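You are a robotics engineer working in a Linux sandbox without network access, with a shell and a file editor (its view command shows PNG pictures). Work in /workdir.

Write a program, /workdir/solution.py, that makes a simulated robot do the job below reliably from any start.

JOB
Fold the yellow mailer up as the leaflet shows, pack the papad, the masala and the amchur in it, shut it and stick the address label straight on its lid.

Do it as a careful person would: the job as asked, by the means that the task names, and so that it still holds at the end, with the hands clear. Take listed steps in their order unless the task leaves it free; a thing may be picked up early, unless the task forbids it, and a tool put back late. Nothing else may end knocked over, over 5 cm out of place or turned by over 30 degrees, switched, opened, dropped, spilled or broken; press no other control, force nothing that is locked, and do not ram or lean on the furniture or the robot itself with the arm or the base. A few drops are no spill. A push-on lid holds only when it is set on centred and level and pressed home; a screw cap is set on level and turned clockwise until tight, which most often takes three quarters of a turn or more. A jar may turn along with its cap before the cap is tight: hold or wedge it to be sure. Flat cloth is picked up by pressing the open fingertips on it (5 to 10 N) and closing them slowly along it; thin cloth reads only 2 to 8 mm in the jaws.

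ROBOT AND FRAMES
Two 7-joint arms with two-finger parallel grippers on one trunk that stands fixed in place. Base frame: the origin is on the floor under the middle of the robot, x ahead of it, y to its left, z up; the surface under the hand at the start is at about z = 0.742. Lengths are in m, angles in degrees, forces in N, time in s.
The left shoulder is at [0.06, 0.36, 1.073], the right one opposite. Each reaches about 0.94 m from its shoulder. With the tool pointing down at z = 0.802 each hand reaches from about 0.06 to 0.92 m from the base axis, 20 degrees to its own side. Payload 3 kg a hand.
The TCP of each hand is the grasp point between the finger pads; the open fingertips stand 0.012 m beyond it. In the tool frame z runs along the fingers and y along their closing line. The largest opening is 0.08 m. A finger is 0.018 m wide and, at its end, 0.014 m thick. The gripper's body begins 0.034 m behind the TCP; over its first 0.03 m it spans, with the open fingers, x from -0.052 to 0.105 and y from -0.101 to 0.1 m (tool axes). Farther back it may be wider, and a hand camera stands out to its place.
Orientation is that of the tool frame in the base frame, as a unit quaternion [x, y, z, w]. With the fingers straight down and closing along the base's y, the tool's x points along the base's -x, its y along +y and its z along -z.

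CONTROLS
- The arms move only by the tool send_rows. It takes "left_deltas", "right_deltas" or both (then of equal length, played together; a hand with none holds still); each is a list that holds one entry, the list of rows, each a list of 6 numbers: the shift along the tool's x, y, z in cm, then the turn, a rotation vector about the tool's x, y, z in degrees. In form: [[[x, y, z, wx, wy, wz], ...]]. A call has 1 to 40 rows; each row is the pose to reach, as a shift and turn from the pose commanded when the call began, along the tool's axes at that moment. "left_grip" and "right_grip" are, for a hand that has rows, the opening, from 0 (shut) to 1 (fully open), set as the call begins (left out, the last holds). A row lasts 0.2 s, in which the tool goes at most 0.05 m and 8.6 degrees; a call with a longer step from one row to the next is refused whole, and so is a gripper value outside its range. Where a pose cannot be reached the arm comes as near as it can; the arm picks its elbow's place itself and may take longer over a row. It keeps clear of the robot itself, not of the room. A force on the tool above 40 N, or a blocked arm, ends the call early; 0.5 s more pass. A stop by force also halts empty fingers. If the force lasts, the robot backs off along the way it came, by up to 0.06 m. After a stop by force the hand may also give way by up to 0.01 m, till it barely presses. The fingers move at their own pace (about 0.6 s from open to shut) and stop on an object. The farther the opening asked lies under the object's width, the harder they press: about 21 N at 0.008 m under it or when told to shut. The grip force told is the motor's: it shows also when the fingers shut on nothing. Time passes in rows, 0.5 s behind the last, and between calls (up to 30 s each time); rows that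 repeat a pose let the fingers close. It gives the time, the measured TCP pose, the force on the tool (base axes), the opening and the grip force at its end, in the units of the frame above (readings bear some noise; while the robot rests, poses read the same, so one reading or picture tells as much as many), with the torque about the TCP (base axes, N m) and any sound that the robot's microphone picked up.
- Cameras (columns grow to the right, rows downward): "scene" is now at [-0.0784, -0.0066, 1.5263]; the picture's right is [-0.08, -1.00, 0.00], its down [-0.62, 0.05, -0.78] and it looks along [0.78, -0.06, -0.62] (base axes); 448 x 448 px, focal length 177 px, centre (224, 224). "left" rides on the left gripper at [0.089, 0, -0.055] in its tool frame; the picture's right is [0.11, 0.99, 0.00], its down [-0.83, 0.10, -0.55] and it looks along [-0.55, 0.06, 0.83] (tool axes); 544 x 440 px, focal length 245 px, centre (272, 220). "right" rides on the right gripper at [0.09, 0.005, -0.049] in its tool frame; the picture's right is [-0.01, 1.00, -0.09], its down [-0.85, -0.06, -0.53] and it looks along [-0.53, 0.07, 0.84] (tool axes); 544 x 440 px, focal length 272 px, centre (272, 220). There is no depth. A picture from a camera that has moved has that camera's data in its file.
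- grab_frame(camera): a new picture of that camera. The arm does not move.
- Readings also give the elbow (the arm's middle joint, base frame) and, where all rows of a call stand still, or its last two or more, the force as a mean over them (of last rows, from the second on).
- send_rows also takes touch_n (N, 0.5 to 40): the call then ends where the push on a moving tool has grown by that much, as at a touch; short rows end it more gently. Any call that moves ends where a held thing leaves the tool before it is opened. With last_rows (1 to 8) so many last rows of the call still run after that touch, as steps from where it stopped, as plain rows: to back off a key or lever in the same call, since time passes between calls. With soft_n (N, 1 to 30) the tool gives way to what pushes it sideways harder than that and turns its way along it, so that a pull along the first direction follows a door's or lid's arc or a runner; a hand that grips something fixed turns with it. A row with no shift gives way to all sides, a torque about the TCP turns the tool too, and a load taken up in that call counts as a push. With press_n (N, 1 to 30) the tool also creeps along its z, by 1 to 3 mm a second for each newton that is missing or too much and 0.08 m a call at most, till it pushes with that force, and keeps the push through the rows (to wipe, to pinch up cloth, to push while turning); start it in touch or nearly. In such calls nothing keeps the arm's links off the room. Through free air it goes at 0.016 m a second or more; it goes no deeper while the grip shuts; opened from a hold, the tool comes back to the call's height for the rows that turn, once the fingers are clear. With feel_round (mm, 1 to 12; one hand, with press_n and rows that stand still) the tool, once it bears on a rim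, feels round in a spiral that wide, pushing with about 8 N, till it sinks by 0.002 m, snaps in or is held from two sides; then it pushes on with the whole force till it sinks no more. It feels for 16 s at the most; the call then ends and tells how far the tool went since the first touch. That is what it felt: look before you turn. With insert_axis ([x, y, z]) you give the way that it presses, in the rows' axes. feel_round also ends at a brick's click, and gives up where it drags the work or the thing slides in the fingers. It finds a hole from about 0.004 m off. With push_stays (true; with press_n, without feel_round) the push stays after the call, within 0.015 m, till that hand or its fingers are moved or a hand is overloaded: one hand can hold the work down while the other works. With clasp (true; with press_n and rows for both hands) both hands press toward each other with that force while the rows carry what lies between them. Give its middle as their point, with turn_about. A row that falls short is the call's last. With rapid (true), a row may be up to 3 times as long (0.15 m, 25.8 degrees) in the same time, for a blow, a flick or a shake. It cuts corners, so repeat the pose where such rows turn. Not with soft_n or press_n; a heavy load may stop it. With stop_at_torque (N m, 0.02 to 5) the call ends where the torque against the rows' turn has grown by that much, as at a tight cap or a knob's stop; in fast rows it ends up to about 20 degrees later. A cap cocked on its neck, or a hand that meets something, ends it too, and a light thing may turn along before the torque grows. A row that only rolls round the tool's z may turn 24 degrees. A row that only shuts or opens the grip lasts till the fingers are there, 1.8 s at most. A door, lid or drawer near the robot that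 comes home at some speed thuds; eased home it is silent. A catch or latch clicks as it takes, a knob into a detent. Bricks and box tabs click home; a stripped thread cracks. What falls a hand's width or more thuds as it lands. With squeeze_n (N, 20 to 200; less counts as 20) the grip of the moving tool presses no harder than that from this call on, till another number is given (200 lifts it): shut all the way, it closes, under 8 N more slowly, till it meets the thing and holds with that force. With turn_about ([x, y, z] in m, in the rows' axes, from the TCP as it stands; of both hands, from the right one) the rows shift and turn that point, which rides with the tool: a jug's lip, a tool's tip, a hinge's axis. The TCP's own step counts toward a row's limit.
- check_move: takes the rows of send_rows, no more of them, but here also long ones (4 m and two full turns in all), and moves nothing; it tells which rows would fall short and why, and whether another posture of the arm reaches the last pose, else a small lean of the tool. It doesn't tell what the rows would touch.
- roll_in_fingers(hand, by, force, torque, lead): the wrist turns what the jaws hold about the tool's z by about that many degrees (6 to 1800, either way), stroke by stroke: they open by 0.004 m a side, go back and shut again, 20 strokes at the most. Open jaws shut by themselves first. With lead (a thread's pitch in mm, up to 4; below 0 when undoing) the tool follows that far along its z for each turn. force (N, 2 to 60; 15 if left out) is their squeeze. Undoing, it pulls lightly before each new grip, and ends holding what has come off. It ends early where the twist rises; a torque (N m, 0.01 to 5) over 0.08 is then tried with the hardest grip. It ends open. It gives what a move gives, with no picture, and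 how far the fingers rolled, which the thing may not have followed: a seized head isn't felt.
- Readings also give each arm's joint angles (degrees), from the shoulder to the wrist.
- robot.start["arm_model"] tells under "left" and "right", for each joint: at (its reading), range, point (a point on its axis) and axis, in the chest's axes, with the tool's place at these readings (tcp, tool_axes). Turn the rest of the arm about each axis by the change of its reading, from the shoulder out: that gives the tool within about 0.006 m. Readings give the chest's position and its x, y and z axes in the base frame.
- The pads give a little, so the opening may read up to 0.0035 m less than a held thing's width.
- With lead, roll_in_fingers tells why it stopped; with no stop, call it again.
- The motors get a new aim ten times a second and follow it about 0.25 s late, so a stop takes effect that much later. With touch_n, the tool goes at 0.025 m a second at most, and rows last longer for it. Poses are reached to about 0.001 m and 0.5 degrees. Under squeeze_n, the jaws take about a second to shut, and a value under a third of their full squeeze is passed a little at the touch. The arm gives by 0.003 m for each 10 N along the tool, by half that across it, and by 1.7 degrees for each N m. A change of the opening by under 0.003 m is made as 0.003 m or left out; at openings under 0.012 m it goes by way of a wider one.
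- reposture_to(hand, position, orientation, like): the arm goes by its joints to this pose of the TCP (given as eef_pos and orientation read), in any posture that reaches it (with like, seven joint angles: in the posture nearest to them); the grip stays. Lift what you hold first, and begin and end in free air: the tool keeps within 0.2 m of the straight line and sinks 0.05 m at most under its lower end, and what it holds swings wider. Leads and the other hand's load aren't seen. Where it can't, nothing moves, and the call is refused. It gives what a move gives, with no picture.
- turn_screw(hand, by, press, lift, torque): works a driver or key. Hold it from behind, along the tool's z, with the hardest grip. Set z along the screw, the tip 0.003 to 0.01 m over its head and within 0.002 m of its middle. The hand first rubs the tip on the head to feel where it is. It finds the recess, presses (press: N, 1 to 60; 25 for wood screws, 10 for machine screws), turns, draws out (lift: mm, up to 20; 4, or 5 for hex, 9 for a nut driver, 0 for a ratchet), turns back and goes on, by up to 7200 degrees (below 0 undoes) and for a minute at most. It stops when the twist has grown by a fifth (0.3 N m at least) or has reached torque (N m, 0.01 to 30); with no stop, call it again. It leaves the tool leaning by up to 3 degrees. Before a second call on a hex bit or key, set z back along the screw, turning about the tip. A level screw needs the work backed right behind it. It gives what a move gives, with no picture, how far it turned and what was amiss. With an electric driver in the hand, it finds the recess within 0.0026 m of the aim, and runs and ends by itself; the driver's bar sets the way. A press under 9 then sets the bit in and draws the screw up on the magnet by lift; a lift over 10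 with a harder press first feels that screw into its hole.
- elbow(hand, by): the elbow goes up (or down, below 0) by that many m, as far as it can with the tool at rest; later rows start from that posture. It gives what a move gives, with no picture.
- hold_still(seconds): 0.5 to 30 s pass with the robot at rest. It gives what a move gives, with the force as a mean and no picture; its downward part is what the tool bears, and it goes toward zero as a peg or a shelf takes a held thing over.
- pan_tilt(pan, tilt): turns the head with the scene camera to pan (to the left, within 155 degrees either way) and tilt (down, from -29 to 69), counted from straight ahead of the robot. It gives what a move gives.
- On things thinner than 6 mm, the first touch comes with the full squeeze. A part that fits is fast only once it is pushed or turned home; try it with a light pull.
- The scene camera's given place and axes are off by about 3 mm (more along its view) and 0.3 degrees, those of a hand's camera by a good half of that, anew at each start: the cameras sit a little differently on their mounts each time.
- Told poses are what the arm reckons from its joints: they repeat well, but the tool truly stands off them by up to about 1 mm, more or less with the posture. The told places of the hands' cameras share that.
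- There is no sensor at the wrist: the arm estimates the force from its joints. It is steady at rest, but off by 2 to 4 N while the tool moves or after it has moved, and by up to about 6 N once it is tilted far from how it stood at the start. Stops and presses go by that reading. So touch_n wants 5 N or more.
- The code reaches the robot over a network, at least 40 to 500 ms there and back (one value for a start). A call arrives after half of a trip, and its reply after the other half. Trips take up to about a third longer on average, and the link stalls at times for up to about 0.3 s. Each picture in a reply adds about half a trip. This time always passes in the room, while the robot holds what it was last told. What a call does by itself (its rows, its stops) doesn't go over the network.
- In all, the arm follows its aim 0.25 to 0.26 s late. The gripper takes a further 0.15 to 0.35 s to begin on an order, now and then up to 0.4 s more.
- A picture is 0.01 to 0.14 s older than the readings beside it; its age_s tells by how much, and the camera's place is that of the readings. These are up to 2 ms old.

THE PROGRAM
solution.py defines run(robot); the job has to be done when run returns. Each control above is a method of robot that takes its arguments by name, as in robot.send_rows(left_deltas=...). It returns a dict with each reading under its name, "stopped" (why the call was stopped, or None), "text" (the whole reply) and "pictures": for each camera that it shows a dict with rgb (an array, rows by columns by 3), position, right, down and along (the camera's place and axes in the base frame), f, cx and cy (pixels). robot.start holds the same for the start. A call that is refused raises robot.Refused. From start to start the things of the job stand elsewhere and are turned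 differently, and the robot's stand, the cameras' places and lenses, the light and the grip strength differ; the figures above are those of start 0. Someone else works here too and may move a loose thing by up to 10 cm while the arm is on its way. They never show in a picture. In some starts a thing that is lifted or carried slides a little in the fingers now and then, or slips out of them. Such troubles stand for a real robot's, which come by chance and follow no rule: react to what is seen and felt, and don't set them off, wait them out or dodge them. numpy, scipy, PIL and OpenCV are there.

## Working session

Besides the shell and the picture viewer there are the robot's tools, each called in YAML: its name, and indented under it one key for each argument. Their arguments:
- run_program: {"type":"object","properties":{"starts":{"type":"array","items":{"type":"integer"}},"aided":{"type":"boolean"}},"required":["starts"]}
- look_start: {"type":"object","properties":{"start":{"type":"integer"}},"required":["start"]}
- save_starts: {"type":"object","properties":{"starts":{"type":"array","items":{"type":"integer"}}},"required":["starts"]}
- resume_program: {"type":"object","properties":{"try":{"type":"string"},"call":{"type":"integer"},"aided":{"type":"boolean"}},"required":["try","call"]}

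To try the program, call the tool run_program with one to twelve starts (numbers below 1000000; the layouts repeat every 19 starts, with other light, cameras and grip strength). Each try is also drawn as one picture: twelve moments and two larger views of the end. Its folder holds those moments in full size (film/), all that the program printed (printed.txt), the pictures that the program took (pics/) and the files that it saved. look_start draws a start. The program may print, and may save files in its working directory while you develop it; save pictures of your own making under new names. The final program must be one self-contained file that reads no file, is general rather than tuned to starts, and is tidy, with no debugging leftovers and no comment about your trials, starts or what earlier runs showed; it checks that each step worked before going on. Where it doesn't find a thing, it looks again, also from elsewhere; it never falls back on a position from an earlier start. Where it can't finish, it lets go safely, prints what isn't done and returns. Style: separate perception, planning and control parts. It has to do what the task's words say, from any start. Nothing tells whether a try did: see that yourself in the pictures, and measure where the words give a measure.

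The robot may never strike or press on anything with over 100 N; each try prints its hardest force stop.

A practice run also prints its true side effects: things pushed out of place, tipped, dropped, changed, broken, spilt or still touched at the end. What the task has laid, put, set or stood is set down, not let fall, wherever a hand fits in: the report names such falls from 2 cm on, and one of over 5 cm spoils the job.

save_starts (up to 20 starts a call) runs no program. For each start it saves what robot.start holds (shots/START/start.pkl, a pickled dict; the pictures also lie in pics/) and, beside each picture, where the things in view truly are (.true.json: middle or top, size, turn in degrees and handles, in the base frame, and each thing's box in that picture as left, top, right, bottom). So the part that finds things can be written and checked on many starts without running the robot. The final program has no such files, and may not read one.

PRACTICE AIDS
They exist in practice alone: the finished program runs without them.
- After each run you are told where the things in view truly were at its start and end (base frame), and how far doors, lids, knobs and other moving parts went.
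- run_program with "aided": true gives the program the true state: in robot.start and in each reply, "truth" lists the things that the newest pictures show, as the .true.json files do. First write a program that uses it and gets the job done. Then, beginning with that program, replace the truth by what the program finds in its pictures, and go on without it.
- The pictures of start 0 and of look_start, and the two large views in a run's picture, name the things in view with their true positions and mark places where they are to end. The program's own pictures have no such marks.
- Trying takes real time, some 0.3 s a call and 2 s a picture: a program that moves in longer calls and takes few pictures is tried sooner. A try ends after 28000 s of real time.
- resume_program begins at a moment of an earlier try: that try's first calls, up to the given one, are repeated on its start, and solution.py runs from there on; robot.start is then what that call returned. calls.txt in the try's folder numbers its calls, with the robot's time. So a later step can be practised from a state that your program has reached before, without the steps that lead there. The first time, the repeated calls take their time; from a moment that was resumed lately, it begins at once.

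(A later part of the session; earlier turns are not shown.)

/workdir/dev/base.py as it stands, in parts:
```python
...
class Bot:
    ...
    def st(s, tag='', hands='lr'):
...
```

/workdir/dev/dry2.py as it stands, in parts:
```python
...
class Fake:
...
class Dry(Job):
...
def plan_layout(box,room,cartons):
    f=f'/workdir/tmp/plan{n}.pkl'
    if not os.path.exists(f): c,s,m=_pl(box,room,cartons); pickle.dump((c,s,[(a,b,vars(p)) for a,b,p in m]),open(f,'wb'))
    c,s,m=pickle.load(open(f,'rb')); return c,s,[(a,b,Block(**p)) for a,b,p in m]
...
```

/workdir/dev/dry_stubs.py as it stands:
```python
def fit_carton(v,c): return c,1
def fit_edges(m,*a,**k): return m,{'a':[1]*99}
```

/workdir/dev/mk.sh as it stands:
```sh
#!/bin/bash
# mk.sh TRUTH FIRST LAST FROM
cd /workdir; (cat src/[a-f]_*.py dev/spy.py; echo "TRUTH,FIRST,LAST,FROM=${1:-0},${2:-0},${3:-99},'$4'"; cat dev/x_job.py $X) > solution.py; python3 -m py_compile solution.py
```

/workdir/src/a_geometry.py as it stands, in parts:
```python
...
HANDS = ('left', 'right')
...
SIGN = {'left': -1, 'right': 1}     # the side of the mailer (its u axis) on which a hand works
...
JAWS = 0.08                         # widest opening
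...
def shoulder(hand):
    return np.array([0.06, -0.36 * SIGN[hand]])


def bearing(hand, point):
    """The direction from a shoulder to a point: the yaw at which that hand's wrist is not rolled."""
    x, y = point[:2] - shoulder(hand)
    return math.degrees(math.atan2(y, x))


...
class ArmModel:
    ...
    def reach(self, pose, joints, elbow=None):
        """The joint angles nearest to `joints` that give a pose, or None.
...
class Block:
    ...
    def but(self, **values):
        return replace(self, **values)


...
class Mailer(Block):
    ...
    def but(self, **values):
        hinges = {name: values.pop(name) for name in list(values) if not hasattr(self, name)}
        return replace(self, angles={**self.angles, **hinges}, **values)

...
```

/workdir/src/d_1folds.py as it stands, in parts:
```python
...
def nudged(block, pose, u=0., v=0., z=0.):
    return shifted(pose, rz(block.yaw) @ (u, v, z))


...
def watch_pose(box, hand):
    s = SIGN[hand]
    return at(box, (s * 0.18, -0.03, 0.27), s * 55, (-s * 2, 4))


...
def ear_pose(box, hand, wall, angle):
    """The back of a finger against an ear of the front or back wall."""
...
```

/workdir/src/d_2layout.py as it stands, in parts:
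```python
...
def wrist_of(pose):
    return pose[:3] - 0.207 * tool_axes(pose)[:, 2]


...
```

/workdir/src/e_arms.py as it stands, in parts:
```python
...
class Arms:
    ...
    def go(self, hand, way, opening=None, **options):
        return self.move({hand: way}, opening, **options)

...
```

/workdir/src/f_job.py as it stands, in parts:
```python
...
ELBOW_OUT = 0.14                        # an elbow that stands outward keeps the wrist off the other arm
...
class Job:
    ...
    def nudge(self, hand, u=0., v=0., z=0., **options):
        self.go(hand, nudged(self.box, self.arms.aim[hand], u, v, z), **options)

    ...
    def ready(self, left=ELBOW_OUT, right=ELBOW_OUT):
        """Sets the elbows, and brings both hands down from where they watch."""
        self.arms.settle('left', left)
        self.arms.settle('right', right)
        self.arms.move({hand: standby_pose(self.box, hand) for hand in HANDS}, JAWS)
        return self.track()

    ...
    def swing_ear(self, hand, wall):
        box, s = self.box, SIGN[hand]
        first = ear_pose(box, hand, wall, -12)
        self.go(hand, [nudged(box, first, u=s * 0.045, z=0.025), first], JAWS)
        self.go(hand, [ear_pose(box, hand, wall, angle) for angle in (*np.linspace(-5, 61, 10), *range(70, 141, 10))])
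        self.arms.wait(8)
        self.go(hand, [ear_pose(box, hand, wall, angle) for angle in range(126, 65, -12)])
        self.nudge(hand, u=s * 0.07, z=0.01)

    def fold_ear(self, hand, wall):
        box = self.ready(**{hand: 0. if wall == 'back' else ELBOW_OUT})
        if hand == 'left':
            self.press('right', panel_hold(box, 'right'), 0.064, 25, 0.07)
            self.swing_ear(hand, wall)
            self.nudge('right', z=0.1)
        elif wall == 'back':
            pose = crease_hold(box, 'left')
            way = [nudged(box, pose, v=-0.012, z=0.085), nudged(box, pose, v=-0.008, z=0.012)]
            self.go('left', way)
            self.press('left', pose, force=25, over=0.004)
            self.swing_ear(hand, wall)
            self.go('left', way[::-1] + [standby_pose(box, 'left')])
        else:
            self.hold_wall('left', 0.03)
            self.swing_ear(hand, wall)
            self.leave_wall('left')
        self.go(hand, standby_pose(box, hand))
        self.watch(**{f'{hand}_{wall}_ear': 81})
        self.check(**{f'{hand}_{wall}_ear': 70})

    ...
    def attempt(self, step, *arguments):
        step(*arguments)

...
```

```bash
cd /workdir; cat dev/dry2.py dev/scan.py; cat dev/lib.py
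```

```text
"""dry run of the new code: dry2.py starts..."""
exec(open('/workdir/dev/lib.py').read())
for f in sorted(glob.glob('/workdir/src/[ef]_*.py')): exec(compile(open(f).read(),f,'exec'))
import kin
def slab_gap(slabs,P):
    out={}
    for k,(o,half) in slabs.items():
        n=unit(half); e=np.roll(o,-1,0)-o; w=unit(np.cross(e,n)); side=((P[:,None]-o)*w).sum(-1).max(1)
        out[k]=np.hypot(np.maximum(side,0),np.maximum(np.abs((P-o[0])@n)-0.0015,0)).min()
    return out
class Fake:
    class Refused(Exception): pass
    def __init__(s,n):
        s.start=start(n); s.j={h:np.array(s.start[h+'_joint angles']) for h in HANDS}
        s.p={h:(np.array(s.start[h+'_eef_pos']),Rotation.from_quat(s.start[h+'_orientation']).as_matrix()) for h in HANDS}
        s.w={h:0.08 for h in HANDS}; s.n=s.t=0; s.bad={}
    def reply(s):
        r={'stopped':None,'time':s.t,'heard':1,'chest position':s.start['chest position']}
        for h in HANDS: r.update({h+'_eef_pos':s.p[h][0],h+'_orientation':Rotation.from_matrix(s.p[h][1]).as_quat(),h+'_force':[0,0,25],h+'_gripper_width':s.w[h],h+'_joint angles':s.j[h]})
        return r
    def hold_still(s,seconds): s.t+=seconds; return s.reply()
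    def pan_tilt(s,**k): return s.reply()
    def grab_frame(s,camera): return s.start
    def reposture_to(s,hand,position,orientation,like):
        s.p[hand]=np.array(position),Rotation.from_quat(orientation).as_matrix(); s.j[hand]=np.array(like); return s.reply()
    def note(s,k,v):
        f=sys._getframe(2); w=[]
        while f.f_code.co_name!='attempt' and f.f_back: w.append(f); f=f.f_back
        f=w[-1]; d=s.bad.setdefault(f'{f.f_code.co_name}+{f.f_lineno-f.f_code.co_firstlineno}',{}); d[k]=min(d.get(k,999),round(v))
    def send_rows(s,**a):
        s.n+=1; hs=[h for h in HANDS if h+'_deltas' in a]; p0=dict(s.p); N=len(a[hs[0]+'_deltas'][0]); s.t+=N*0.2+0.8; job=s.job
        for h in hs: s.w[h]=0.04 if a.get('squeeze_n')==20 else a.get(h+'_grip',s.w[h]/0.08)*0.08
        slabs={k:v for k,v in job.box.slabs().items() if v[0][:,2].max()>job.box.z+0.02}
        for i in range(N):
            for h in hs:
                row=np.array(a[h+'_deltas'][0][i]); p,R=p0[h]; s.p[h]=(p+R@row[:3]/100,R@Rotation.from_rotvec(np.radians(row[3:])).as_matrix())
                j,e=kin.ik(h,s.j[h],*s.p[h],it=30)
                if e>0.002: s.note(h[0]+' REACH',-e*1000)
                else: s.j[h]=j
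                rg=np.array(kin.AM[h]['range']); m=np.minimum(s.j[h]-rg[:,0],rg[:,1]-s.j[h])
                if m.min()<3: s.note(f'{h[0]} j{m.argmin()+1}',m.min())
            if i%2==0 or i==N-1:
                parts={h:kin.parts(h,s.j[h],s.w[h]) for h in HANDS}
                if np.linalg.norm(s.p['left'][0]-s.p['right'][0])<0.4:
                    d=kin.pairs(parts['left'],parts['right']); k=min(d,key=d.get)
                    if d[k]<0.012: s.note('-'.join(k),d[k]*1000)
                for h in hs:
                    B=hand_balls(pose_of(*s.p[h],0),s.w[h]); g=room_gap(job.room,B)
                    if g<0.005: s.note(h[0]+' room',g*1000)
                    for name,(P,r) in (parts[h].items() if os.environ.get('CARD') else ()):
                        if name=='fing' and (a[h+'_deltas'][0][i]==a[h+'_deltas'][0][i-1] or np.linalg.norm(np.subtract(a[h+'_deltas'][0][i],a[h+'_deltas'][0][max(i-1,0)])[:3])<2.0) or name[:2] in('l5','l6'): continue
                        for k,g in slab_gap(slabs,P).items():
                            if g-r<(0.008 if name=='fing' else 0.002): s.note(f'{h[0]} {name}/{k}',(g-r)*1000)
        f=sys._getframe(1); w=[]
        while f.f_code.co_name!='attempt' and f.f_back: w.append(f); f=f.f_back
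        if os.environ.get('J') and os.environ['J'] in w[-1].f_code.co_name: print(*[f'{f.f_code.co_name}+{f.f_lineno-f.f_code.co_firstlineno}' for f in w[-2:]],*[h[0]+str(s.j[h].round().astype(int).tolist()) for h in hs])
        return s.reply()
class Dry(Job):
    def survey(s):
        n=s.n; s.box=Mailer(**pickle.load(open('/workdir/tmp/cal.pkl','rb'))[n][0]); tb,lf,fd,s.label=[Block(**b) for b in pickle.load(open('/workdir/tmp/room.pkl','rb'))[n]]; s.room=Room(tb,lf,fd)
        s.cartons={k:tblock(truth(n)[k]) for k in CARTONS}; c=s.box.origin
        s.arms.move({h:np.array([min(c[0],0.6),c[1]-SIGN[h]*0.35,c[2]+0.26,0,15,0]) for h in HANDS})
    def track(s,**e): s.box=s.box.but(**e); s.views=[]; return s.box
    def find_carton(s,name,hand): s.go(hand,carton_watch_pose(s.cartons[name].origin,hand,0,0.14),JAWS); return s.cartons[name]
    def feel_edge(s,hand,f): s.go(hand,f(0)); return 0
exec(open('/workdir/dev/dry_stubs.py').read())
_pl=plan_layout
def plan_layout(box,room,cartons):
    f=f'/workdir/tmp/plan{n}.pkl'
    if not os.path.exists(f): c,s,m=_pl(box,room,cartons); pickle.dump((c,s,[(a,b,vars(p)) for a,b,p in m]),open(f,'wb'))
    c,s,m=pickle.load(open(f,'rb')); return c,s,[(a,b,Block(**p)) for a,b,p in m]
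exec(os.environ.get('SET',''))
for n in map(int,sys.argv[1:]):
    r=Fake(n); job=r.job=Dry(r); job.n=n
    try:
        for step,*a in job.steps(): job.attempt(step,*a)
    except Failed as e: print('FAILED',e)
    M={}
    for k,d in r.bad.items():
        for a,b in d.items(): e=M.setdefault(k.split('+')[0].replace('fold_',''),{}); a='arm' if '-' in a and not os.environ.get('V') else a; e[a]=min(e.get(a,(999,)),(b,k.split('+')[1]))
    print(n,np.round(job.station,2).tolist(),' | '.join(k+': '+', '.join(f'{a} {b}@{c}' for a,(b,c) in d.items()) for k,d in M.items()))
"""scan.py step starts... : trouble per elbow choice"""
src=open('/workdir/dev/dry2.py').read(); exec(src[:src.index('for n in map(int')])
import copy
steps=list(map(int,sys.argv[1].split(','))); opts=eval(sys.argv[2]); R={}
for n in map(int,sys.argv[3:]):
    r=Fake(n); job=r.job=Dry(r); job.n=n; job.attempt(job.survey); _,job.station,mv=plan_layout(job.box,job.room,job.cartons)
    for k,h,p in mv: job.cartons[k]=p
    job.box=job.box.but(x=job.station[0],y=job.station[1],yaw=job.station[2],front=85,back=82); job.attempt(job.watch); keep=copy.deepcopy((r.j,r.p,job.arms.aim))
    for i in steps:
        step,*a=job.steps()[i]
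        for o in opts:
            r.j,r.p,job.arms.aim=copy.deepcopy(keep); r.bad={}; job.arms.reply=r.reply(); job.ready=lambda **k: Job.ready(job,*o); job.attempt(step,*a)
            e={}
            for d in r.bad.values():
                for k,v in d.items():
                    if 'room' not in k: k='arm' if '-' in k else k.replace(' ','').replace('REACH','R'); e[k]=min(v,e.get(k,99))
            R.setdefault((i,step.__name__,*a,o),[]).append(f'{n}:'+','.join(k+(str(v) if 'j' not in k else '') for k,v in e.items()) if e else '')
for k,v in R.items(): print(*k,*[x for x in v if x])
import sys,glob,time; sys.path.insert(0,'/workdir/dev')
from data import *
for f in sorted(glob.glob('/workdir/src/[a-d]_*.py')): exec(compile(open(f).read(),f,'exec'))
def true_mailer(n):
    m=truth(n)['yellow mailer']; return Mailer(*m['centre'][:2],m['foot_top_z'][0],m['yaw'],*m['size'][:2],HS[n]/1000)
def diff(a,b): return ' '.join(f'{k[0]}{(getattr(a,k)-getattr(b,k))*1000:+.1f}' for k in ('x','y','z','length','width','height'))+f' yaw{wrap(a.yaw-b.yaw):+.1f}'
def draw(view,models,scale=2,tone=None,rot=True,spacing=0.005):
    im=cv2.resize(view.rgb[:,:,::-1],None,fx=scale,fy=scale,interpolation=cv2.INTER_CUBIC).clip(0,255).astype('u1')
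    for m in models:
        c=Contour(m,view,spacing)
        if not len(c.start): continue
        at=c.pixels(slab_corners(m)); w=c.match(slab_corners(m),tone,1)[3] if tone else np.ones(len(at))
        for p,k in zip(at,w): cv2.circle(im,tuple(np.int32(np.round((p+0.5)*scale-0.5))),1,(255,255,0) if k>0.4 else (255,0,255),-1)
    return im if view.camera=='scene' or not rot else im[::-1,::-1].copy()
def sheet(ims,cols,f='/workdir/tmp/a.png'):
    H=max(i.shape[0] for i in ims);W=max(i.shape[1] for i in ims); M=np.zeros((-(-len(ims)//cols)*H,cols*W,3),np.uint8)
    for k,i in enumerate(ims): M[k//cols*H:k//cols*H+i.shape[0],k%cols*W:k%cols*W+i.shape[1]]=i if i.ndim==3 else i[...,None]
    cv2.imwrite(f,M)
def load(d,mounts=None):
    """views of a run, each with .raw (last reading) and .T (truth so far)"""
    mounts={c:np.zeros(6) for c in ('left','right','scene')} if mounts is None else mounts
    fs=sorted([f for f in glob.glob(d+'/pics/*.png') if '/000_' not in f],key=lambda f:int(os.path.basename(f).split('_')[0])); out=[]; T={}
    for l in open(d+'/raw.jsonl'):
        r=json.loads(l); fresh={t['name'].replace('yellow mailer ',''):t for t in r.get('truth',[])}; T={**T,**fresh}
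        if 'left_eef_pos' in r: last=r
        if r['call']=='grab_frame' and fs:
            f=fs.pop(0); c=f[:-4].split('_')[-1]
            poses={h:pose_of(np.array(last[h+'_eef_pos']),Rotation.from_quat(last[h+'_orientation']).as_matrix(),0) for h in HANDS}
            v=View(c,pic(f),mounts[c],np.vstack([hand_balls(poses[h],last[h+'_gripper_width']) for h in HANDS])); v.raw=last; v.T=T; v.fresh=fresh; v.where=r['where']; v.n=r['n']; v.poses=poses; out.append(v)
    return out
def survey_dir(n): return glob.glob(f'/workdir/runs/06[123]_start{n}')[0]
def tblock(t): return Block(*t['centre'][:2],t['foot_top_z'][0],t['yaw'],*t['size'])
def surveyed(n):
    m,k=pickle.load(open('/workdir/tmp/cal.pkl','rb'))[n]; return Mailer(**m),load(survey_dir(n),k)
```

```bash
cd /workdir; cat > tmp/t1.py <<'E'
src=open('/workdir/dev/dry2.py').read(); exec(src[:src.index('for n in map(int')])
for n in (0,1,3,12,14,16):
    r=Fake(n); job=r.job=Dry(r); job.n=n; job.attempt(job.survey); _,st,mv=plan_layout(job.box,job.room,job.cartons)
    box=job.box.but(x=st[0],y=st[1],yaw=st[2]); print(n,st.round(2))
    for hand in HANDS:
        pose=watch_pose(box,hand); o=[]
        for out in (-0.1,0,0.08,0.14):
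            usual = np.array([20 - 400 * out, 25, 400 * out, 125, 0, 50, SIGN[hand] * (bearing(hand, pose) - pose[3])])
            w=job.arms.models[hand].reach(pose,usual,-SIGN[hand]*out); o.append(None if w is None else w.round().astype(int).tolist())
        print(hand[0],*o)
E
python3 tmp/t1.py | tr -d ' '
```

```text
0[0.6-0.07-65.]
l[120,21,-92,124,25,64,-16][15,0,17,125,3,59,1][-56,16,92,125,-16,61,15][-54,30,93,124,-30,66,25]
r[70,27,-67,108,23,66,-85][12,12,0,109,-3,62,-67][-42,23,60,108,-24,66,-53][-53,37,77,106,-40,74,-43]
1[5.3e-013.0e-02-7.5e+01]
l[150,23,-129,141,21,61,-34][23,-15,0,141,1,58,-18][-112,21,136,141,-15,60,-5][-94,30,120,140,-27,64,5]
r[105,21,-87,122,22,63,-63][20,2,3,122,-2,60,-46][-57,17,85,122,-20,63,-32][-58,31,90,120,-34,68,-22]
3[0.550.07-60.]
l[158,27,-139,146,22,61,-21][21,-20,0,147,2,57,-5][-123,24,145,147,-14,58,8][-105,32,128,146,-25,62,17]
r[81,29,-63,104,25,67,-76][26,15,0,105,-2,63,-58][-23,25,55,104,-24,67,-44][-35,40,75,103,-41,75,-33]
12[4.6e-01-4.0e-02-8.0e+01]
lNone[34,-17,0,144,2,57,-12][-105,22,140,144,-14,59,1][-87,31,124,143,-26,63,10]
r[146,23,-129,141,19,60,-62][19,-15,0,142,-2,57,-45][-115,21,136,141,-18,60,-32][-98,30,120,140,-30,64,-23]
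14[5.1e-01-6.0e-02-7.5e+01]
l[152,22,-122,136,22,63,-24][33,-11,0,137,2,59,-8][-92,19,128,136,-15,60,5][-76,29,114,135,-27,65,15]
r[120,21,-108,130,19,62,-70][15,-6,0,131,-2,59,-54][-94,17,112,130,-19,62,-41][-83,29,104,129,-32,67,-31]
16[5.5e-018.0e-02-8.5e+01]
l[128,21,-118,135,20,61,-53][14,-10,0,136,-1,58,-36][-107,18,123,135,-18,61,-23][-92,29,111,134,-30,65,-13]
r[104,22,-81,118,23,65,-49][27,4,1,119,0,61,-32][-46,18,78,119,-19,63,-18][-50,32,86,118,-34,69,-8]
```

```bash
cd /workdir; cat > tmp/t1.py <<'E'
src=open('/workdir/dev/dry2.py').read(); exec(src[:src.index('for n in map(int')])
for n in (0,1,3,12):
    r=Fake(n); job=r.job=Dry(r); job.n=n; job.attempt(job.survey); _,st,mv=plan_layout(job.box,job.room,job.cartons)
    box=job.box.but(x=st[0],y=st[1],yaw=st[2],back=82,front=82); print(n,st.round(2))
    hand='left'; arm=job.arms.models[hand]; print(arm.range.tolist()) if n==0 else 0
    for out in (-0.14,-0.07,0,0.14):
        o=[]
        for a in (-12,15,55,140):
            pose=ear_pose(box,hand,'back',a)
            usual = np.array([20 - 400 * out, 25, 400 * out, 125, -out*500, 10, SIGN[hand] * (bearing(hand, pose) - pose[3])+out*500])
            w=arm.reach(pose,usual,-SIGN[hand]*out); o.append(None if w is None else w.round().astype(int).tolist())
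        print(out,*o, np.linalg.norm(wrist_of(ear_pose(box,hand,'back',-12))[:2]-shoulder(hand)).round(2))
E
python3 tmp/t1.py | tr -d ' '; cat dev/kin.py | head -40
```

```text
0[0.6-0.07-65.]
[[-164.0,164.0],[-99.0,99.0],[-164.0,164.0],[6.0,174.0],[-164.0,164.0],[-33.0,179.0],[-209.0,119.0]]
-0.14[75,52,-43,118,111,14,-66][79,50,-43,120,113,12,-67][85,44,-44,131,40,12,37][83,49,-44,121,36,17,44]0.49
-0.07[43,39,-22,131,-13,-17,33][47,37,-22,135,-6,-18,29][58,32,-27,132,-31,10,91][59,38,-25,122,-20,14,84]0.49
0[31,38,0,129,34,-18,-15]None[28,29,0,128,-62,20,112][32,35,0,119,-53,23,106]0.49
0.14[-27,48,45,120,-113,28,96][-27,46,46,123,-114,29,100]None[-11,49,48,116,-85,49,118]0.49
1[5.3e-013.0e-02-7.5e+01]
-0.14[69,44,-46,128,123,23,-100][73,42,-47,132,127,23,-102][84,41,-44,138,92,7,-26][85,44,-42,134,75,8,-6]0.43
-0.07[49,35,-26,125,128,12,-115][52,33,-28,128,133,12,-120]None[50,30,-28,136,-61,1,103]0.43
0[11,34,0,141,-10,-25,1][14,32,0,146,-7,-28,0]None[21,27,0,133,-81,13,115]0.43
0.14[-41,45,45,127,-125,17,89][-42,43,46,131,-129,18,95][-37,36,52,140,-103,35,116][-27,40,49,133,-98,38,116]0.43
3[0.550.07-60.]
-0.14[68,42,-45,133,136,18,-101][72,41,-46,136,140,17,-103][84,41,-42,143,85,4,-5][82,43,-41,139,63,6,17]0.39
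-0.07[46,33,-27,129,152,9,-130][49,31,-28,131,158,9,-135]None[49,29,-29,139,-62,5,117]0.39
0[13,33,0,149,7,-32,1]NoneNoneNone0.39
0.14[-47,41,46,135,-132,24,109][-47,39,48,139,-133,26,113]NoneNone0.39
12[4.6e-01-4.0e-02-8.0e+01]
-0.14[80,43,-45,131,130,21,-102][84,41,-46,134,134,21,-104][95,42,-42,140,94,6,-21][95,44,-41,136,76,6,-1]0.41
-0.07[59,35,-26,127,140,11,-123][61,33,-27,130,146,11,-128][75,34,-24,140,87,-7,-22][60,30,-28,137,-69,2,115]0.41
0[24,34,0,146,-2,-30,0][26,33,0,149,1,-32,0]NoneNone0.41
0.14[-32,43,45,131,-131,20,100][-32,41,46,134,-133,21,105]NoneNone0.41
import pickle, numpy as np, math
from scipy.spatial.transform import Rotation as Rot
from base import ori, to_q, rz, TIP
AM = pickle.load(open('/workdir/shots/0/start.pkl','rb'))['arm_model']
def rod(a,t):
    K=np.array([[0,-a[2],a[1]],[a[2],0,-a[0]],[-a[1],a[0],0]]); return np.eye(3)+math.sin(t)*K+(1-math.cos(t))*K@K
def fk(h,j):
    m=AM[h]; R=np.eye(3); t=np.array([0,0,1.0731]); pts=[];axs=[]
    for i in range(7):
        p=np.array(m['point'][i]);a=np.array(m['axis'][i]);a/=np.linalg.norm(a)
        pts.append(R@p+t);axs.append(R@a)
        Ri=rod(a,math.radians(j[i]-m['at'][i])); t=t+R@(p-Ri@p); R=R@Ri
    return R@np.array(m['tcp'])+t, R@np.array(m['tool_axes']).T, np.array(pts), np.array(axs)
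def ik(h,j,p,R,it=12,w=np.ones(7),j0=None,k=0):
    j=np.array(j,float); rg=np.array(AM[h]['range'])
    for _ in range(it):
        P,Q,pts,axs=fk(h,j)
        e=np.r_[p-P,Rot.from_matrix(R@Q.T).as_rotvec()]
        if np.abs(e).max()<2e-4: break
        J=np.vstack([np.cross(axs,P-pts).T,axs.T])*w
        Ji=J.T@np.linalg.inv(J@J.T+1e-4*np.eye(6))
        d=w*(Ji@e)
        if k: d+=(np.eye(7)-Ji@J)@np.radians(j0-j)*k
        j=np.clip(j+np.degrees(d)*min(1,0.3/np.abs(d).max()),rg[:,0],rg[:,1])
    return j, np.abs(e).max()

def grid(lo,hi,s=0.01):
    g=np.stack(np.meshgrid(*[np.linspace(a,b,max(1,int(math.ceil((b-a)/s))+1)) for a,b in zip(lo,hi)],indexing='ij'),-1).reshape(-1,3)
    on=(np.isclose(g,lo)|np.isclose(g,hi)).any(1); return g[on]
def seg(a,b,n=8): return np.linspace(a,b,n)
HANDP={'body':(grid([-0.012,-0.090,-0.10],[0.012,0.090,-0.044]),0.010),
 'belly':(grid([-0.012,-0.075,-0.085],[0.012,0.075,-0.075]),0.014),
 'box':(grid([-0.052,-0.017,-0.082],[-0.03,0.017,-0.044]),0.0),
 'cam':(np.array([[0.094,0,-0.063]]),0.02),
 'brk':(seg([0.03,0,-0.09],[0.09,0,-0.065]),0.007),
 'l7':(seg([0,0,-0.13],[0,0,-0.2]),0.045),
 'pilot':(seg([0,0,-0.135],[-0.035,-0.035,-0.128]),0.022)}
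def fingers(w):
    o=[]
    for s in (1,-1):
```

```bash
cd /workdir; OMP_NUM_THREADS=1 python3 dev/scan.py 7 "[(-0.14,0.14),(-0.2,0.14),(0.22,0.14)]" 0 1 3 12 14 16 & OMP_NUM_THREADS=1 python3 dev/scan.py 5,8 "[(0,0),(0.14,0.14),(0.2,0.2)]" 0 1 3 12 14 16; wait; python3 dev/calls.py 064_3 1 2 >/dev/null; grep "==" runs/064_start3/log.txt | head -12
```

```text
7 fold_ear left back (-0.14, 0.14) 1:lj6,lR-539 3:lj6,lR-484 12:lj5,lR-450 14:lj6,lR-514
7 fold_ear left back (-0.2, 0.14) 3:lj6,lR-486 12:lj6,lR-451
7 fold_ear left back (0.22, 0.14) 0:lj7,lR-11 3:lj7,lR-51 12:lj7 14:lj7
5 fold_ear right back (0, 0) 12:rj6 14:rj6,rR-668 16:arm12
5 fold_ear right back (0.14, 0.14) 16:arm12
5 fold_ear right back (0.2, 0.2) 16:arm12
8 fold_ear left front (0, 0)
8 fold_ear left front (0.14, 0.14) 0:lj7,lR-3 14:lj7
8 fold_ear left front (0.2, 0.2) 0:lj7,lR-10 1:lj7,lR-3 3:lj7 12:lj7,lR-2 14:lj7
== 0 @1 t=1 survey
== 1 @26 t=50 make_room
== 2 @26 t=50 drag
== 3 @46 t=95 fold_front
== 4 @70 t=154 fold_back
== 5 @95 t=231 fold_right_back_ear
== 6 @113 t=265 fold_right_front_ear
== 7 @135 t=302 fold_left_ears
== 8 @157 t=358 roll_side left
```

```bash
cd /workdir; python3 - <<'E'
import re
s=open('src/f_job.py').read()
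s=s.replace("""        first = ear_pose(box, hand, wall, -12)
        self.go(hand, [nudged(box, first, u=s * 0.045, z=0.025), first], JAWS)
""","""        first = ear_pose(box, hand, wall, -12)
        beside = nudged(box, first, u=s * 0.045, z=0.025)
        self.go(hand, [beside, first], JAWS)
""").replace("""        self.nudge(hand, u=s * 0.07, z=0.01)
""","""        self.go(hand, [nudged(box, self.arms.aim[hand], u=s * 0.07, z=0.01), beside])
""")
open('src/f_job.py','w').write(s)
E
OMP_NUM_THREADS=1 python3 dev/scan.py 7 "[(-0.14,0.14),(-0.03,0.14),(0.,0.14)]" 0 1 3 12 14 16 & OMP_NUM_THREADS=1 J=fold_ear python3 dev/scan.py 7 "[(0.,0.14)]" 3 | grep swing; wait; python3 dev/calls.py 064_3 138 150 lj
```

```text
swing_ear+4 fold_ear+4 l[50, 33, -51, 154, -45, -33, 50]
swing_ear+5 fold_ear+4 l[67, 34, -39, 145, -11, -2, 76]
swing_ear+7 fold_ear+4 l[70, 31, -44, 153, -12, -7, 75]
swing_ear+8 fold_ear+4 l[54, 34, -48, 157, -31, -31, 55]
7 fold_ear left back (-0.14, 0.14) 3:lj6,lR-72 12:lj5
7 fold_ear left back (-0.03, 0.14) 0:lj3,lR-937,lj5 3:lj6,lR-46 12:lj6
7 fold_ear left back (0.0, 0.14) 3:lj6,lR-46 12:lj6
L/2 88.3 W/2 53.0 H 55.9
138 fold_ear+3 l:-174.5,103.0,21.6 F-1,-0,2 w80.0/0 j-115,-40,138,133,139,15,-105 rbe=80 rfe=82
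139 fold_ear+4 l:-113.6,22.7,20.1 F-1,-1,1 w80.0/0 j-130,-41,165,114,150,-22,-82 M-0,4 t0 lbe=134
140 wait+1 l:-113.6,22.7,20.5 F-2,-1,0 w80.0/0 j-130,-41,165,114,150,-22,-82 M-0,4 t0
141 fold_ear+6 l:-161.0,14.8,26.2 F-1,-0,2 w80.0/0 j-124,-36,159,125,148,-16,-79 M-0,4 t0 lbe=79
142 fold_ear+7 l:-230.1,14.5,36.6 F-0,-2,2 w80.0/0 j-116,-31,148,138,145,-8,-77 M-0,4 t0
146 fold_ear+3 l:-173.1,-99.7,25.1 F-0,-0,0 w80.0/0 j-71,-38,120,152,80,32,43 M1,3 t0
147 fold_ear+4 l:-111.9,-18.6,29.1 F0,0,1 w80.0/0 j-87,-44,122,137,70,39,11 M1,3 t0 lfe=138
148 wait+1 l:-112.1,-18.6,29.1 F1,0,1 w80.0/0 j-87,-44,122,137,70,39,11 M1,3 t0
149 fold_ear+6 l:-159.2,-12.2,30.4 F2,-0,-2 w80.0/0 j-88,-41,122,144,72,36,4 M1,3 t0 lfe=81
150 fold_ear+7 l:-229.0,-12.6,40.0 F1,-0,-0 w80.0/0 j-85,-35,117,153,74,32,-4 M1,3 t0
```

```bash
cd /workdir; python3 - <<'E'
s=open('src/f_job.py').read()
s=s.replace("box = self.ready(**{hand: 0. if wall == 'back' else ELBOW_OUT})","box = self.ready(left=0. if hand == 'left' else ELBOW_OUT)")
open('src/f_job.py','w').write(s)
E
grep -n "beside\|self.ready(left" src/f_job.py; dev/mk.sh 1 0 99; tail -5 solution.py
```

```text
154:            raise Failed(f'met something beside the {name}')
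254:        beside = nudged(box, first, u=s * 0.045, z=0.025)
255:        self.go(hand, [beside, first], JAWS)
259:        self.go(hand, [nudged(box, self.arms.aim[hand], u=s * 0.07, z=0.01), beside])
262:        box = self.ready(left=0. if hand == 'left' else ELBOW_OUT)
        for i,(step,*a) in list(enumerate(job.steps()))[FIRST:LAST]:
            job.save(i); log(f'== {i} @{robot.n} t={job.arms.reply["time"]:.0f}',step.__name__,*a); job.attempt(step,*a)
        job.save(i+1); log(f'== {i+1} @{robot.n} t={job.arms.reply["time"]:.0f} END')
    except Failed as e: log('FAILED',e)
    except Exception: log(traceback.format_exc())
```

run_program:
  starts: [3,12,1,0]
  aided: true

```text
start 3: the program ran to its end; ended at 986 s after 505 calls; force stops 0; side effects: none; picture: runs/067_start3/film.png
truly, at the start (base frame, m): yellow mailer middle [0.543, 0.049, 0.739], turned -89.0 degrees; papad middle [0.458, 0.416, 0.747], turned 4.0 degrees; yellow mailer inside top [0.547, 0.049, 0.74], turned -89.0 degrees; masala middle [0.639, 0.458, 0.747], turned 0.0 degrees; amchur middle [0.612, 0.359, 0.747], turned 178.0 degrees; address label middle [0.703, -0.347, 0.813], turned -51.0 degrees; yellow mailer right inner wall middle [0.546, -0.129, 0.739], turned to -0.0 degrees (shut 90.0, open 0.0); yellow mailer right wall top middle [0.546, -0.098, 0.739], turned to -0.0 degrees (shut 90.0, open 0.0); yellow mailer right outer wall middle [0.545, -0.067, 0.739], turned to -0.0 degrees (shut 90.0, open 0.0); yellow mailer right back ear middle [0.624, -0.058, 0.739], turned to 0.0 degrees (shut 90.0, open 0.0); yellow mailer right front ear middle [0.466, -0.06, 0.739], turned to -0.0 degrees (shut 90.0, open 0.0); yellow mailer right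 lid wing middle [0.705, -0.046, 0.739], turned to 0.0 degrees (shut 90.0, open 0.0); yellow mailer back wall middle [0.624, 0.05, 0.739], turned to -0.0 degrees (shut 90.0, open 0.0); yellow mailer front wall middle [0.463, 0.048, 0.739], turned to 0.0 degrees (shut 90.0, open 0.0); yellow mailer lid middle [0.703, 0.052, 0.739], turned to -0.0 degrees (shut 90.0, open 0.0); label feeder middle [0.738, -0.319, 0.775], turned -51.0 degrees
truly, at the end (base frame, m): yellow mailer inside top [0.547, 0.064, 0.74], turned -64.0 degrees; address label middle [0.552, 0.044, 0.794], turned -64.0 degrees; yellow mailer lid middle [0.543, 0.062, 0.792], turned to 91.5 degrees (shut 90.0, open 0.0); yellow mailer right wall top middle [0.581, -0.015, 0.794], turned to 93.8 degrees (shut 90.0, open 0.0); yellow mailer right lid wing middle [0.578, -0.006, 0.772], turned to 92.4 degrees (shut 90.0, open 0.0); yellow mailer back wall middle [0.59, 0.085, 0.767], turned to 91.1 degrees (shut 90.0, open 0.0); yellow mailer tuck flap middle [0.498, 0.04, 0.766], turned to 88.1 degrees (shut 90.0, open 0.0); yellow mailer front wall middle [0.495, 0.038, 0.766], turned to 89.3 degrees (shut 90.0, open 0.0); yellow mailer right inner wall middle [0.579, -0.011, 0.767], turned to 85.5 degrees (shut 90.0, open 0.0); yellow mailer left wall top middle [0.505, 0.138, 0.795], turned to 86.0 degrees (shut 90.0, open 0.0); yellow mailer right outer wall middle [0.582, -0.018, 0.767], turned to 89.5 degrees (shut 90.0, open 0.0); yellow mailer left lid wing middle [0.51, 0.131, 0.772], turned to 91.6 degrees (shut 90.0, open 0.0); yellow mailer left inner wall middle [0.507, 0.135, 0.768], turned to 93.2 degrees (shut 90.0, open 0.0); yellow mailer left outer wall middle [0.504, 0.141, 0.767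], turned to 89.5 degrees (shut 90.0, open 0.0); label feeder middle [0.738, -0.319, 0.775], turned -51.0 degrees; mailer leaflet middle [0.925, 0.15, 0.87], turned -79.0 degrees
truly, parts that move: yellow mailer right inner wall turns from 90 (shut) to 0 (open) degrees: -0 at the start, -0 to 108.8 on the way, 85.5 at the end; yellow mailer right wall top turns from 90 (shut) to 0 (open) degrees: -0 at the start, -0.2 to 99.3 on the way, 93.8 at the end; yellow mailer right outer wall turns from 90 (shut) to 0 (open) degrees: -0 at the start, -1 to 90.4 on the way, 89.5 at the end; yellow mailer right back ear turns from 90 (shut) to 0 (open) degrees: 0 at the start, -6.7 to 135.8 on the way, 89.5 at the end; yellow mailer right front ear turns from 90 (shut) to 0 (open) degrees: -0 at the start, -1.1 to 139.4 on the way, 89.4 at the end; yellow mailer right lid wing turns from 90 (shut) to 0 (open) degrees: 0 at the start, 0 to 155.9 on the way, 92.4 at the end; yellow mailer back wall turns from 90 (shut) to 0 (open) degrees: -0 at the start, -0 to 91.4 on the way, 91.1 at the end; yellow mailer front wall turns from 90 (shut) to 0 (open) degrees: 0 at the start, 0 to 138.5 on the way, 89.3 at the end

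start 12: the program ran to its end; ended at 129 s after 72 calls; force stops 0; side effects: the hand isn't clear of parcel; picture: runs/067_start12/film.png
truly, at the start (base frame, m): yellow mailer middle [0.499, 0.002, 0.74], turned -89.0 degrees; papad middle [0.478, 0.264, 0.748], turned 58.0 degrees; yellow mailer inside top [0.503, 0.002, 0.742], turned -89.0 degrees; masala middle [0.614, 0.383, 0.749], turned -118.0 degrees; amchur middle [0.48, 0.421, 0.749], turned 93.0 degrees; address label middle [0.695, -0.302, 0.814], turned -103.0 degrees; label feeder middle [0.739, -0.311, 0.776], turned -103.0 degrees; yellow mailer right lid wing middle [0.657, -0.097, 0.74], turned to 0.0 degrees (shut 90.0, open 0.0); yellow mailer right back ear middle [0.579, -0.11, 0.74], turned to 0.0 degrees (shut 90.0, open 0.0); yellow mailer left inner wall middle [0.495, 0.184, 0.74], turned to -0.0 degrees (shut 90.0, open 0.0); yellow mailer right inner wall middle [0.504, -0.179, 0.74], turned to 0.0 degrees (shut 90.0, open 0.0); yellow mailer right wall top middle [0.503, -0.15, 0.74], turned to -0.0 degrees (shut 90.0, open 0.0); yellow mailer right outer wall middle [0.503, -0.12, 0.74], turned to -0.0 degrees (shut 90.0, open 0.0); yellow mailer left wall top middle [0.495, 0.154, 0.74], turned to -0.0 degrees (shut 90.0, open 0.0); yellow mailer lid middle [0.654, 0.006, 0.74], turned to -0.0 degrees (shut 90.0, open 0.0); yellow mailer back wall middle [0.578, 0.004, 0.74], turned to -0.0 degrees (shut 90.0, open 0.0)
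truly, at the end (base frame, m): yellow mailer middle [0.468, -0.042, 0.74], turned -80.0 degrees; papad middle [0.476, 0.265, 0.748], turned 95.0 degrees; yellow mailer inside top [0.472, -0.042, 0.742], turned -80.0 degrees; masala middle [0.614, 0.383, 0.749], turned -118.0 degrees; amchur middle [0.48, 0.421, 0.749], turned 93.0 degrees; yellow mailer back wall middle [0.545, -0.029, 0.74], turned to 0.0 degrees (shut 90.0, open 0.0); yellow mailer left outer wall middle [0.447, 0.078, 0.74], turned to 0.0 degrees (shut 90.0, open 0.0); yellow mailer left back ear middle [0.524, 0.083, 0.74], turned to 0.0 degrees (shut 90.0, open 0.0); yellow mailer front wall middle [0.391, -0.055, 0.741], turned to 0.7 degrees (shut 90.0, open 0.0); yellow mailer left wall top middle [0.442, 0.108, 0.74], turned to 0.0 degrees (shut 90.0, open 0.0); yellow mailer left front ear middle [0.373, 0.057, 0.741], turned to 0.0 degrees (shut 90.0, open 0.0); yellow mailer right front ear middle [0.411, -0.168, 0.741], turned to 0.0 degrees (shut 90.0, open 0.0); yellow mailer lid middle [0.62, -0.016, 0.74], turned to -0.0 degrees (shut 90.0, open 0.0); yellow mailer left inner wall middle [0.437, 0.137, 0.74], turned to -0.0 degrees (shut 90.0, open 0.0); yellow mailer left lid wing middle [0.603, 0.085, 0.74], turned to 0.0 degrees (shut 90.0, open 0.0); yellow mailer right outer wall middle [0.489, -0.163, 0.74], turned to 0.0 degrees (shut 90.0, open 0.0)
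truly, parts that move: yellow mailer right lid wing turns from 90 (shut) to 0 (open) degrees: 0 at the start, 0 to 0 on the way, 0 at the end; yellow mailer right back ear turns from 90 (shut) to 0 (open) degrees: 0 at the start, 0 to 0 on the way, 0 at the end; yellow mailer left inner wall turns from 90 (shut) to 0 (open) degrees: -0 at the start, -0 to -0 on the way, -0 at the end; yellow mailer right inner wall turns from 90 (shut) to 0 (open) degrees: 0 at the start, 0 to 0 on the way, 0 at the end; yellow mailer right wall top turns from 90 (shut) to 0 (open) degrees: -0 at the start, -0 to -0 on the way, 0 at the end; yellow mailer right outer wall turns from 90 (shut) to 0 (open) degrees: -0 at the start, -0 to -0 on the way, 0 at the end; yellow mailer left wall top turns from 90 (shut) to 0 (open) degrees: -0 at the start, -0 to -0 on the way, 0 at the end; yellow mailer lid turns from 90 (shut) to 0 (open) degrees: -0 at the start, -0 to -0 on the way, -0 at the end

start 1: the program ran to its end; ended at 189 s after 103 calls; force stops 0; side effects: the hand isn't clear of parcel; picture: runs/067_start1/film.png
truly, at the start (base frame, m): yellow mailer middle [0.55, -0.05, 0.743], turned -104.0 degrees; papad middle [0.538, 0.202, 0.75], turned 65.0 degrees; yellow mailer inside top [0.555, -0.051, 0.744], turned -104.0 degrees; masala middle [0.59, 0.313, 0.751], turned -50.0 degrees; amchur middle [0.7, 0.273, 0.751], turned 118.0 degrees; address label middle [0.724, -0.361, 0.817], turned -104.0 degrees; yellow mailer right back ear middle [0.606, -0.176, 0.743], turned to 0.0 degrees (shut 90.0, open 0.0); yellow mailer right wall top middle [0.512, -0.2, 0.743], turned to -0.0 degrees (shut 90.0, open 0.0); yellow mailer right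 inner wall middle [0.504, -0.233, 0.743], turned to -0.0 degrees (shut 90.0, open 0.0); yellow mailer right lid wing middle [0.692, -0.189, 0.743], turned to 0.0 degrees (shut 90.0, open 0.0); yellow mailer right outer wall middle [0.521, -0.166, 0.743], turned to -0.0 degrees (shut 90.0, open 0.0); yellow mailer back wall middle [0.634, -0.071, 0.743], turned to -0.0 degrees (shut 90.0, open 0.0); label feeder middle [0.768, -0.372, 0.779], turned -104.0 degrees; yellow mailer lid middle [0.716, -0.092, 0.743], turned to -0.0 degrees (shut 90.0, open 0.0); yellow mailer right front ear middle [0.442, -0.135, 0.743], turned to -0.0 degrees (shut 90.0, open 0.0); yellow mailer left inner wall middle [0.597, 0.133, 0.743], turned to -0.0 degrees (shut 90.0, open 0.0)
truly, at the end (base frame, m): yellow mailer middle [0.54, 0.018, 0.743], turned -71.0 degrees; yellow mailer inside top [0.544, 0.019, 0.744], turned -71.0 degrees; address label middle [0.724, -0.361, 0.817], turned -104.0 degrees; yellow mailer back wall middle [0.622, 0.045, 0.743], turned to 0.0 degrees (shut 90.0, open 0.0); yellow mailer left outer wall middle [0.502, 0.131, 0.743], turned to 0.0 degrees (shut 90.0, open 0.0); yellow mailer left back ear middle [0.585, 0.147, 0.743], turned to 0.0 degrees (shut 90.0, open 0.0); yellow mailer front wall middle [0.459, -0.01, 0.743], turned to 0.0 degrees (shut 90.0, open 0.0); yellow mailer left wall top middle [0.49, 0.164, 0.743], turned to 0.1 degrees (shut 90.0, open 0.0); yellow mailer left front ear middle [0.425, 0.093, 0.743], turned to 0.0 degrees (shut 90.0, open 0.0); yellow mailer right front ear middle [0.494, -0.112, 0.743], turned to 0.0 degrees (shut 90.0, open 0.0); yellow mailer left inner wall middle [0.48, 0.197, 0.743], turned to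 -0.0 degrees (shut 90.0, open 0.0); yellow mailer right outer wall middle [0.578, -0.096, 0.743], turned to 0.0 degrees (shut 90.0, open 0.0); yellow mailer lid middle [0.702, 0.072, 0.743], turned to -0.0 degrees (shut 90.0, open 0.0); yellow mailer right back ear middle [0.655, -0.058, 0.743], turned to 0.0 degrees (shut 90.0, open 0.0); yellow mailer left lid wing middle [0.67, 0.167, 0.743], turned to 0.0 degrees (shut 90.0, open 0.0); mailer leaflet middle [0.949, -0.025, 0.874], turned -87.0 degrees
truly, parts that move: yellow mailer right back ear turns from 90 (shut) to 0 (open) degrees: 0 at the start, 0 to 0 on the way, 0 at the end; yellow mailer right wall top turns from 90 (shut) to 0 (open) degrees: -0 at the start, -0 to 0.1 on the way, 0.1 at the end; yellow mailer right inner wall turns from 90 (shut) to 0 (open) degrees: -0 at the start, -0 to -0 on the way, 0 at the end; yellow mailer right lid wing turns from 90 (shut) to 0 (open) degrees: 0 at the start, 0 to 0 on the way, 0 at the end; yellow mailer right outer wall turns from 90 (shut) to 0 (open) degrees: -0 at the start, -0 to -0 on the way, 0 at the end; yellow mailer back wall turns from 90 (shut) to 0 (open) degrees: -0 at the start, -0 to 0.3 on the way, 0 at the end; yellow mailer lid turns from 90 (shut) to 0 (open) degrees: -0 at the start, -0 to -0 on the way, -0 at the end; yellow mailer right front ear turns from 90 (shut) to 0 (open) degrees: -0 at the start, -0 to -0 on the way, 0 at the end

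start 0: the program ran to its end; ended at 158 s after 75 calls; force stops 1, the hardest at 40 N; side effects: parcel right side is still touched; parcel left side is still touched; picture: runs/067_start0/film.png
truly, at the start (base frame, m): yellow mailer middle [0.52, -0.26, 0.744], turned -100.0 degrees; papad middle [0.598, 0.066, 0.751], turned 90.0 degrees; yellow mailer inside top [0.524, -0.261, 0.745], turned -100.0 degrees; masala middle [0.574, 0.168, 0.752], turned -62.0 degrees; amchur middle [0.802, -0.16, 0.753], turned -111.0 degrees; address label middle [0.692, -0.547, 0.818], turned -119.0 degrees; yellow mailer right back ear middle [0.58, -0.388, 0.744], turned to 0.0 degrees (shut 90.0, open 0.0); yellow mailer right outer wall middle [0.497, -0.384, 0.744], turned to -0.0 degrees (shut 90.0, open 0.0); yellow mailer right wall top middle [0.491, -0.419, 0.744], turned to -0.0 degrees (shut 90.0, open 0.0); yellow mailer right inner wall middle [0.485, -0.452, 0.744], turned to -0.0 degrees (shut 90.0, open 0.0); yellow mailer back wall middle [0.603, -0.276, 0.744], turned to -0.0 degrees (shut 90.0, open 0.0); yellow mailer right lid wing middle [0.665, -0.395, 0.744], turned to 0.0 degrees (shut 90.0, open 0.0); yellow mailer right front ear middle [0.418, -0.358, 0.744], turned to -0.0 degrees (shut 90.0, open 0.0); yellow mailer lid middle [0.683, -0.291, 0.744], turned to -0.0 degrees (shut 90.0, open 0.0); yellow mailer front wall middle [0.438, -0.245, 0.744], turned to -0.0 degrees (shut 90.0, open 0.0); yellow mailer left inner wall middle [0.555, -0.069, 0.744], turned to -0.0 degrees (shut 90.0, open 0.0)
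truly, at the end (base frame, m): yellow mailer middle [0.56, -0.134, 0.744], turned -86.0 degrees; papad middle [0.846, -0.328, 0.751], turned -8.0 degrees; yellow mailer inside top [0.564, -0.133, 0.746], turned -86.0 degrees; masala middle [0.611, -0.46, 0.752], turned -143.0 degrees; amchur middle [0.813, -0.413, 0.753], turned 172.0 degrees; address label middle [0.692, -0.547, 0.818], turned -119.0 degrees; yellow mailer left outer wall middle [0.551, -0.008, 0.744], turned to -0.0 degrees (shut 90.0, open 0.0); yellow mailer left back ear middle [0.634, -0.014, 0.744], turned to 0.0 degrees (shut 90.0, open 0.0); yellow mailer right outer wall middle [0.569, -0.259, 0.744], turned to 0.0 degrees (shut 90.0, open 0.0); yellow mailer left wall top middle [0.549, 0.027, 0.744], turned to 0.1 degrees (shut 90.0, open 0.0); yellow mailer right back ear middle [0.65, -0.242, 0.744], turned to 0.0 degrees (shut 90.0, open 0.0); yellow mailer right wall top middle [0.571, -0.294, 0.744], turned to 0.1 degrees (shut 90.0, open 0.0); yellow mailer left inner wall middle [0.546, 0.06, 0.744], turned to 0.0 degrees (shut 90.0, open 0.0); yellow mailer back wall middle [0.644, -0.128, 0.744], turned to 0.0 degrees (shut 90.0, open 0.0); yellow mailer right inner wall middle [0.573, -0.328, 0.744], turned to 0.0 degrees (shut 90.0, open 0.0); yellow mailer left front ear middle [0.47, -0.026, 0.744], turned to 0.0 degrees (shut 90.0, open 0.0)
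truly, parts that move: yellow mailer right back ear turns from 90 (shut) to 0 (open) degrees: 0 at the start, 0 to 0 on the way, 0 at the end; yellow mailer right outer wall turns from 90 (shut) to 0 (open) degrees: -0 at the start, -0 to -0 on the way, 0 at the end; yellow mailer right wall top turns from 90 (shut) to 0 (open) degrees: -0 at the start, -0 to 0.1 on the way, 0.1 at the end; yellow mailer right inner wall turns from 90 (shut) to 0 (open) degrees: -0 at the start, -0 to -0 on the way, 0 at the end; yellow mailer back wall turns from 90 (shut) to 0 (open) degrees: -0 at the start, -0 to -0 on the way, 0 at the end; yellow mailer right lid wing turns from 90 (shut) to 0 (open) degrees: 0 at the start, 0 to 0 on the way, 0 at the end; yellow mailer right front ear turns from 90 (shut) to 0 (open) degrees: -0 at the start, -0 to -0 on the way, 0 at the end; yellow mailer lid turns from 90 (shut) to 0 (open) degrees: -0 at the start, -0 to -0 on the way, 0 at the end
```

```bash
cd /workdir; for n in 12 1 0; do echo "--- $n"; tail -12 runs/067_start$n/log.txt | cut -c1-220; done; echo --- 3; grep -v "ready\|watch" runs/067_start3/log.txt | cut -c1-200
```

```text
--- 12
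== 0 @1 t=1 survey
[16] STOP ['survey+23'] in row 12 (left hand): the force on the tool changed by as much as 
== 1 @26 t=44 make_room
== 2 @39 t=72 drag
[43] watch -0.1,-0.2,-0.6
[55] watch -3.2,5.1,1.3
== 3 @55 t=103 fold_front
[60] ready 0.0,0.0,0.0
  table -2.2
  edge -3.8
[72] fold_front -0.2,-1.0,0.0 fr=1/12
FAILED the front stands at 1 degrees only
--- 1
  table -0.5
  edge -0.7
[91] ## ['pry+5', 'fold_front+5'] right hand out of reach, row 5 (row 5: the arm would meet the other arm; short by 0.006 m and 0.0 degrees)
[92] ## ['pry+5', 'fold_front+5'] right hand out of reach, row 1 (row 1: the arm would meet the other arm; short by 0.01 m and 0.0 degrees)
[93] ## ['pry+5', 'fold_front+5'] right hand out of reach, row 1 (row 1: the arm would meet the other arm; short by 0.008 m and 0.0 degrees)
[94] ## ['pry+5', 'fold_front+5'] right hand out of reach, row 1 (row 1: the arm would meet the other arm; short by 0.008 m and 0.0 degrees)
[95] ## ['pry+5', 'fold_front+5'] right hand out of reach, row 1 (row 1: the arm would meet the other arm; short by 0.008 m and 0.0 degrees)
[96] ## ['pry+7', 'fold_front+5'] right hand out of reach, row 1 (row 1: the arm would meet the other arm; short by 0.009 m and 0.0 degrees)
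[97] ## ['pry+7', 'fold_front+5'] right hand out of reach, row 1 (row 1: the arm would meet the other arm; short by 0.009 m and 0.0 degrees)
[98] ## ['pry+7', 'fold_front+5'] right hand out of reach, row 1 (row 1: the arm would meet the other arm; short by 0.005 m and 0.0 degrees)
[103] fold_front 0.0,0.0,1.0 fr=0/12
FAILED the front stands at 0 degrees only
--- 0
== 0 @1 t=1 survey
[24] STOP ['survey+23'] in row 12 (right hand): the force on the tool changed by as much as
== 1 @26 t=45 make_room
== 2 @65 t=131 drag
[69] watch -0.3,0.2,0.5
[75] STOP ['drag+13'] in row 38 (right hand): the force on the tool passed its limit at 4
FAILED stopped in row 38 (right hand): the force on the tool passed its limit at 40 N (the readings are from after the stop); the commanded pose is now the measured one
--- 3
== 0 @1 t=1 survey
[16] STOP ['survey+23'] in row 12 (left hand): the force on the tool changed by as much as 
== 1 @26 t=50 make_room
== 2 @26 t=50 drag
== 3 @53 t=112 fold_front
  table -1.0
  edge -0.7
[71] fold_front 0.4,0.9,0.0 fr=11/12
== 4 @84 t=178 fold_back
  table 0.0
  edge 2.2
[102] fold_back 0.5,-1.3,1.0 ba=34/42 li=1/2
== 5 @114 t=262 fold_ear right back
== 6 @132 t=306 fold_ear right front
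== 7 @153 t=350 fold_ear left back
== 8 @171 t=392 fold_ear left front
== 9 @188 t=432 roll_side left
[202] roll_side 0.0,0.0,0.0
  table -0.7
  edge 0.7
[220] STOP ['clicks+3', 'lock+8'] in row 3 (left hand): the held thing left the tool; the commanded p
[230] ## ['clicks+3', 'lock+9'] heard click
== 10 @238 t=521 roll_side right
[251] roll_side 0.0,0.0,0.0
  table -0.6
  edge 0.6
[266] ## ['clicks+3', 'lock+9'] heard click
== 11 @274 t=579 pack papad
[293] pack 0.0,0.0,0.0
[300] pack 0.0,0.0,0.0
== 12 @305 t=623 pack masala
[324] pack 0.0,0.0,0.0
[332] pack 0.9,-0.5,0.0
== 13 @337 t=674 pack amchur
[357] pack 0.0,0.0,0.0
[365] pack 0.0,0.0,0.0
== 14 @370 t=723 fold_wing right
[385] fold_wing 0.0,0.0,0.0
== 15 @396 t=773 fold_wing left
[411] fold_wing -0.4,1.3,0.0
== 16 @422 t=823 fold_flap
[435] fold_flap 0.0,0.0,-1.0
== 17 @446 t=870 tuck
== 18 @464 t=907 stick_label
[483] stick_label 0.0,0.0,0.0
[505] stick_label 1.3,0.5,0.0
== 19 @505 t=985 END
```

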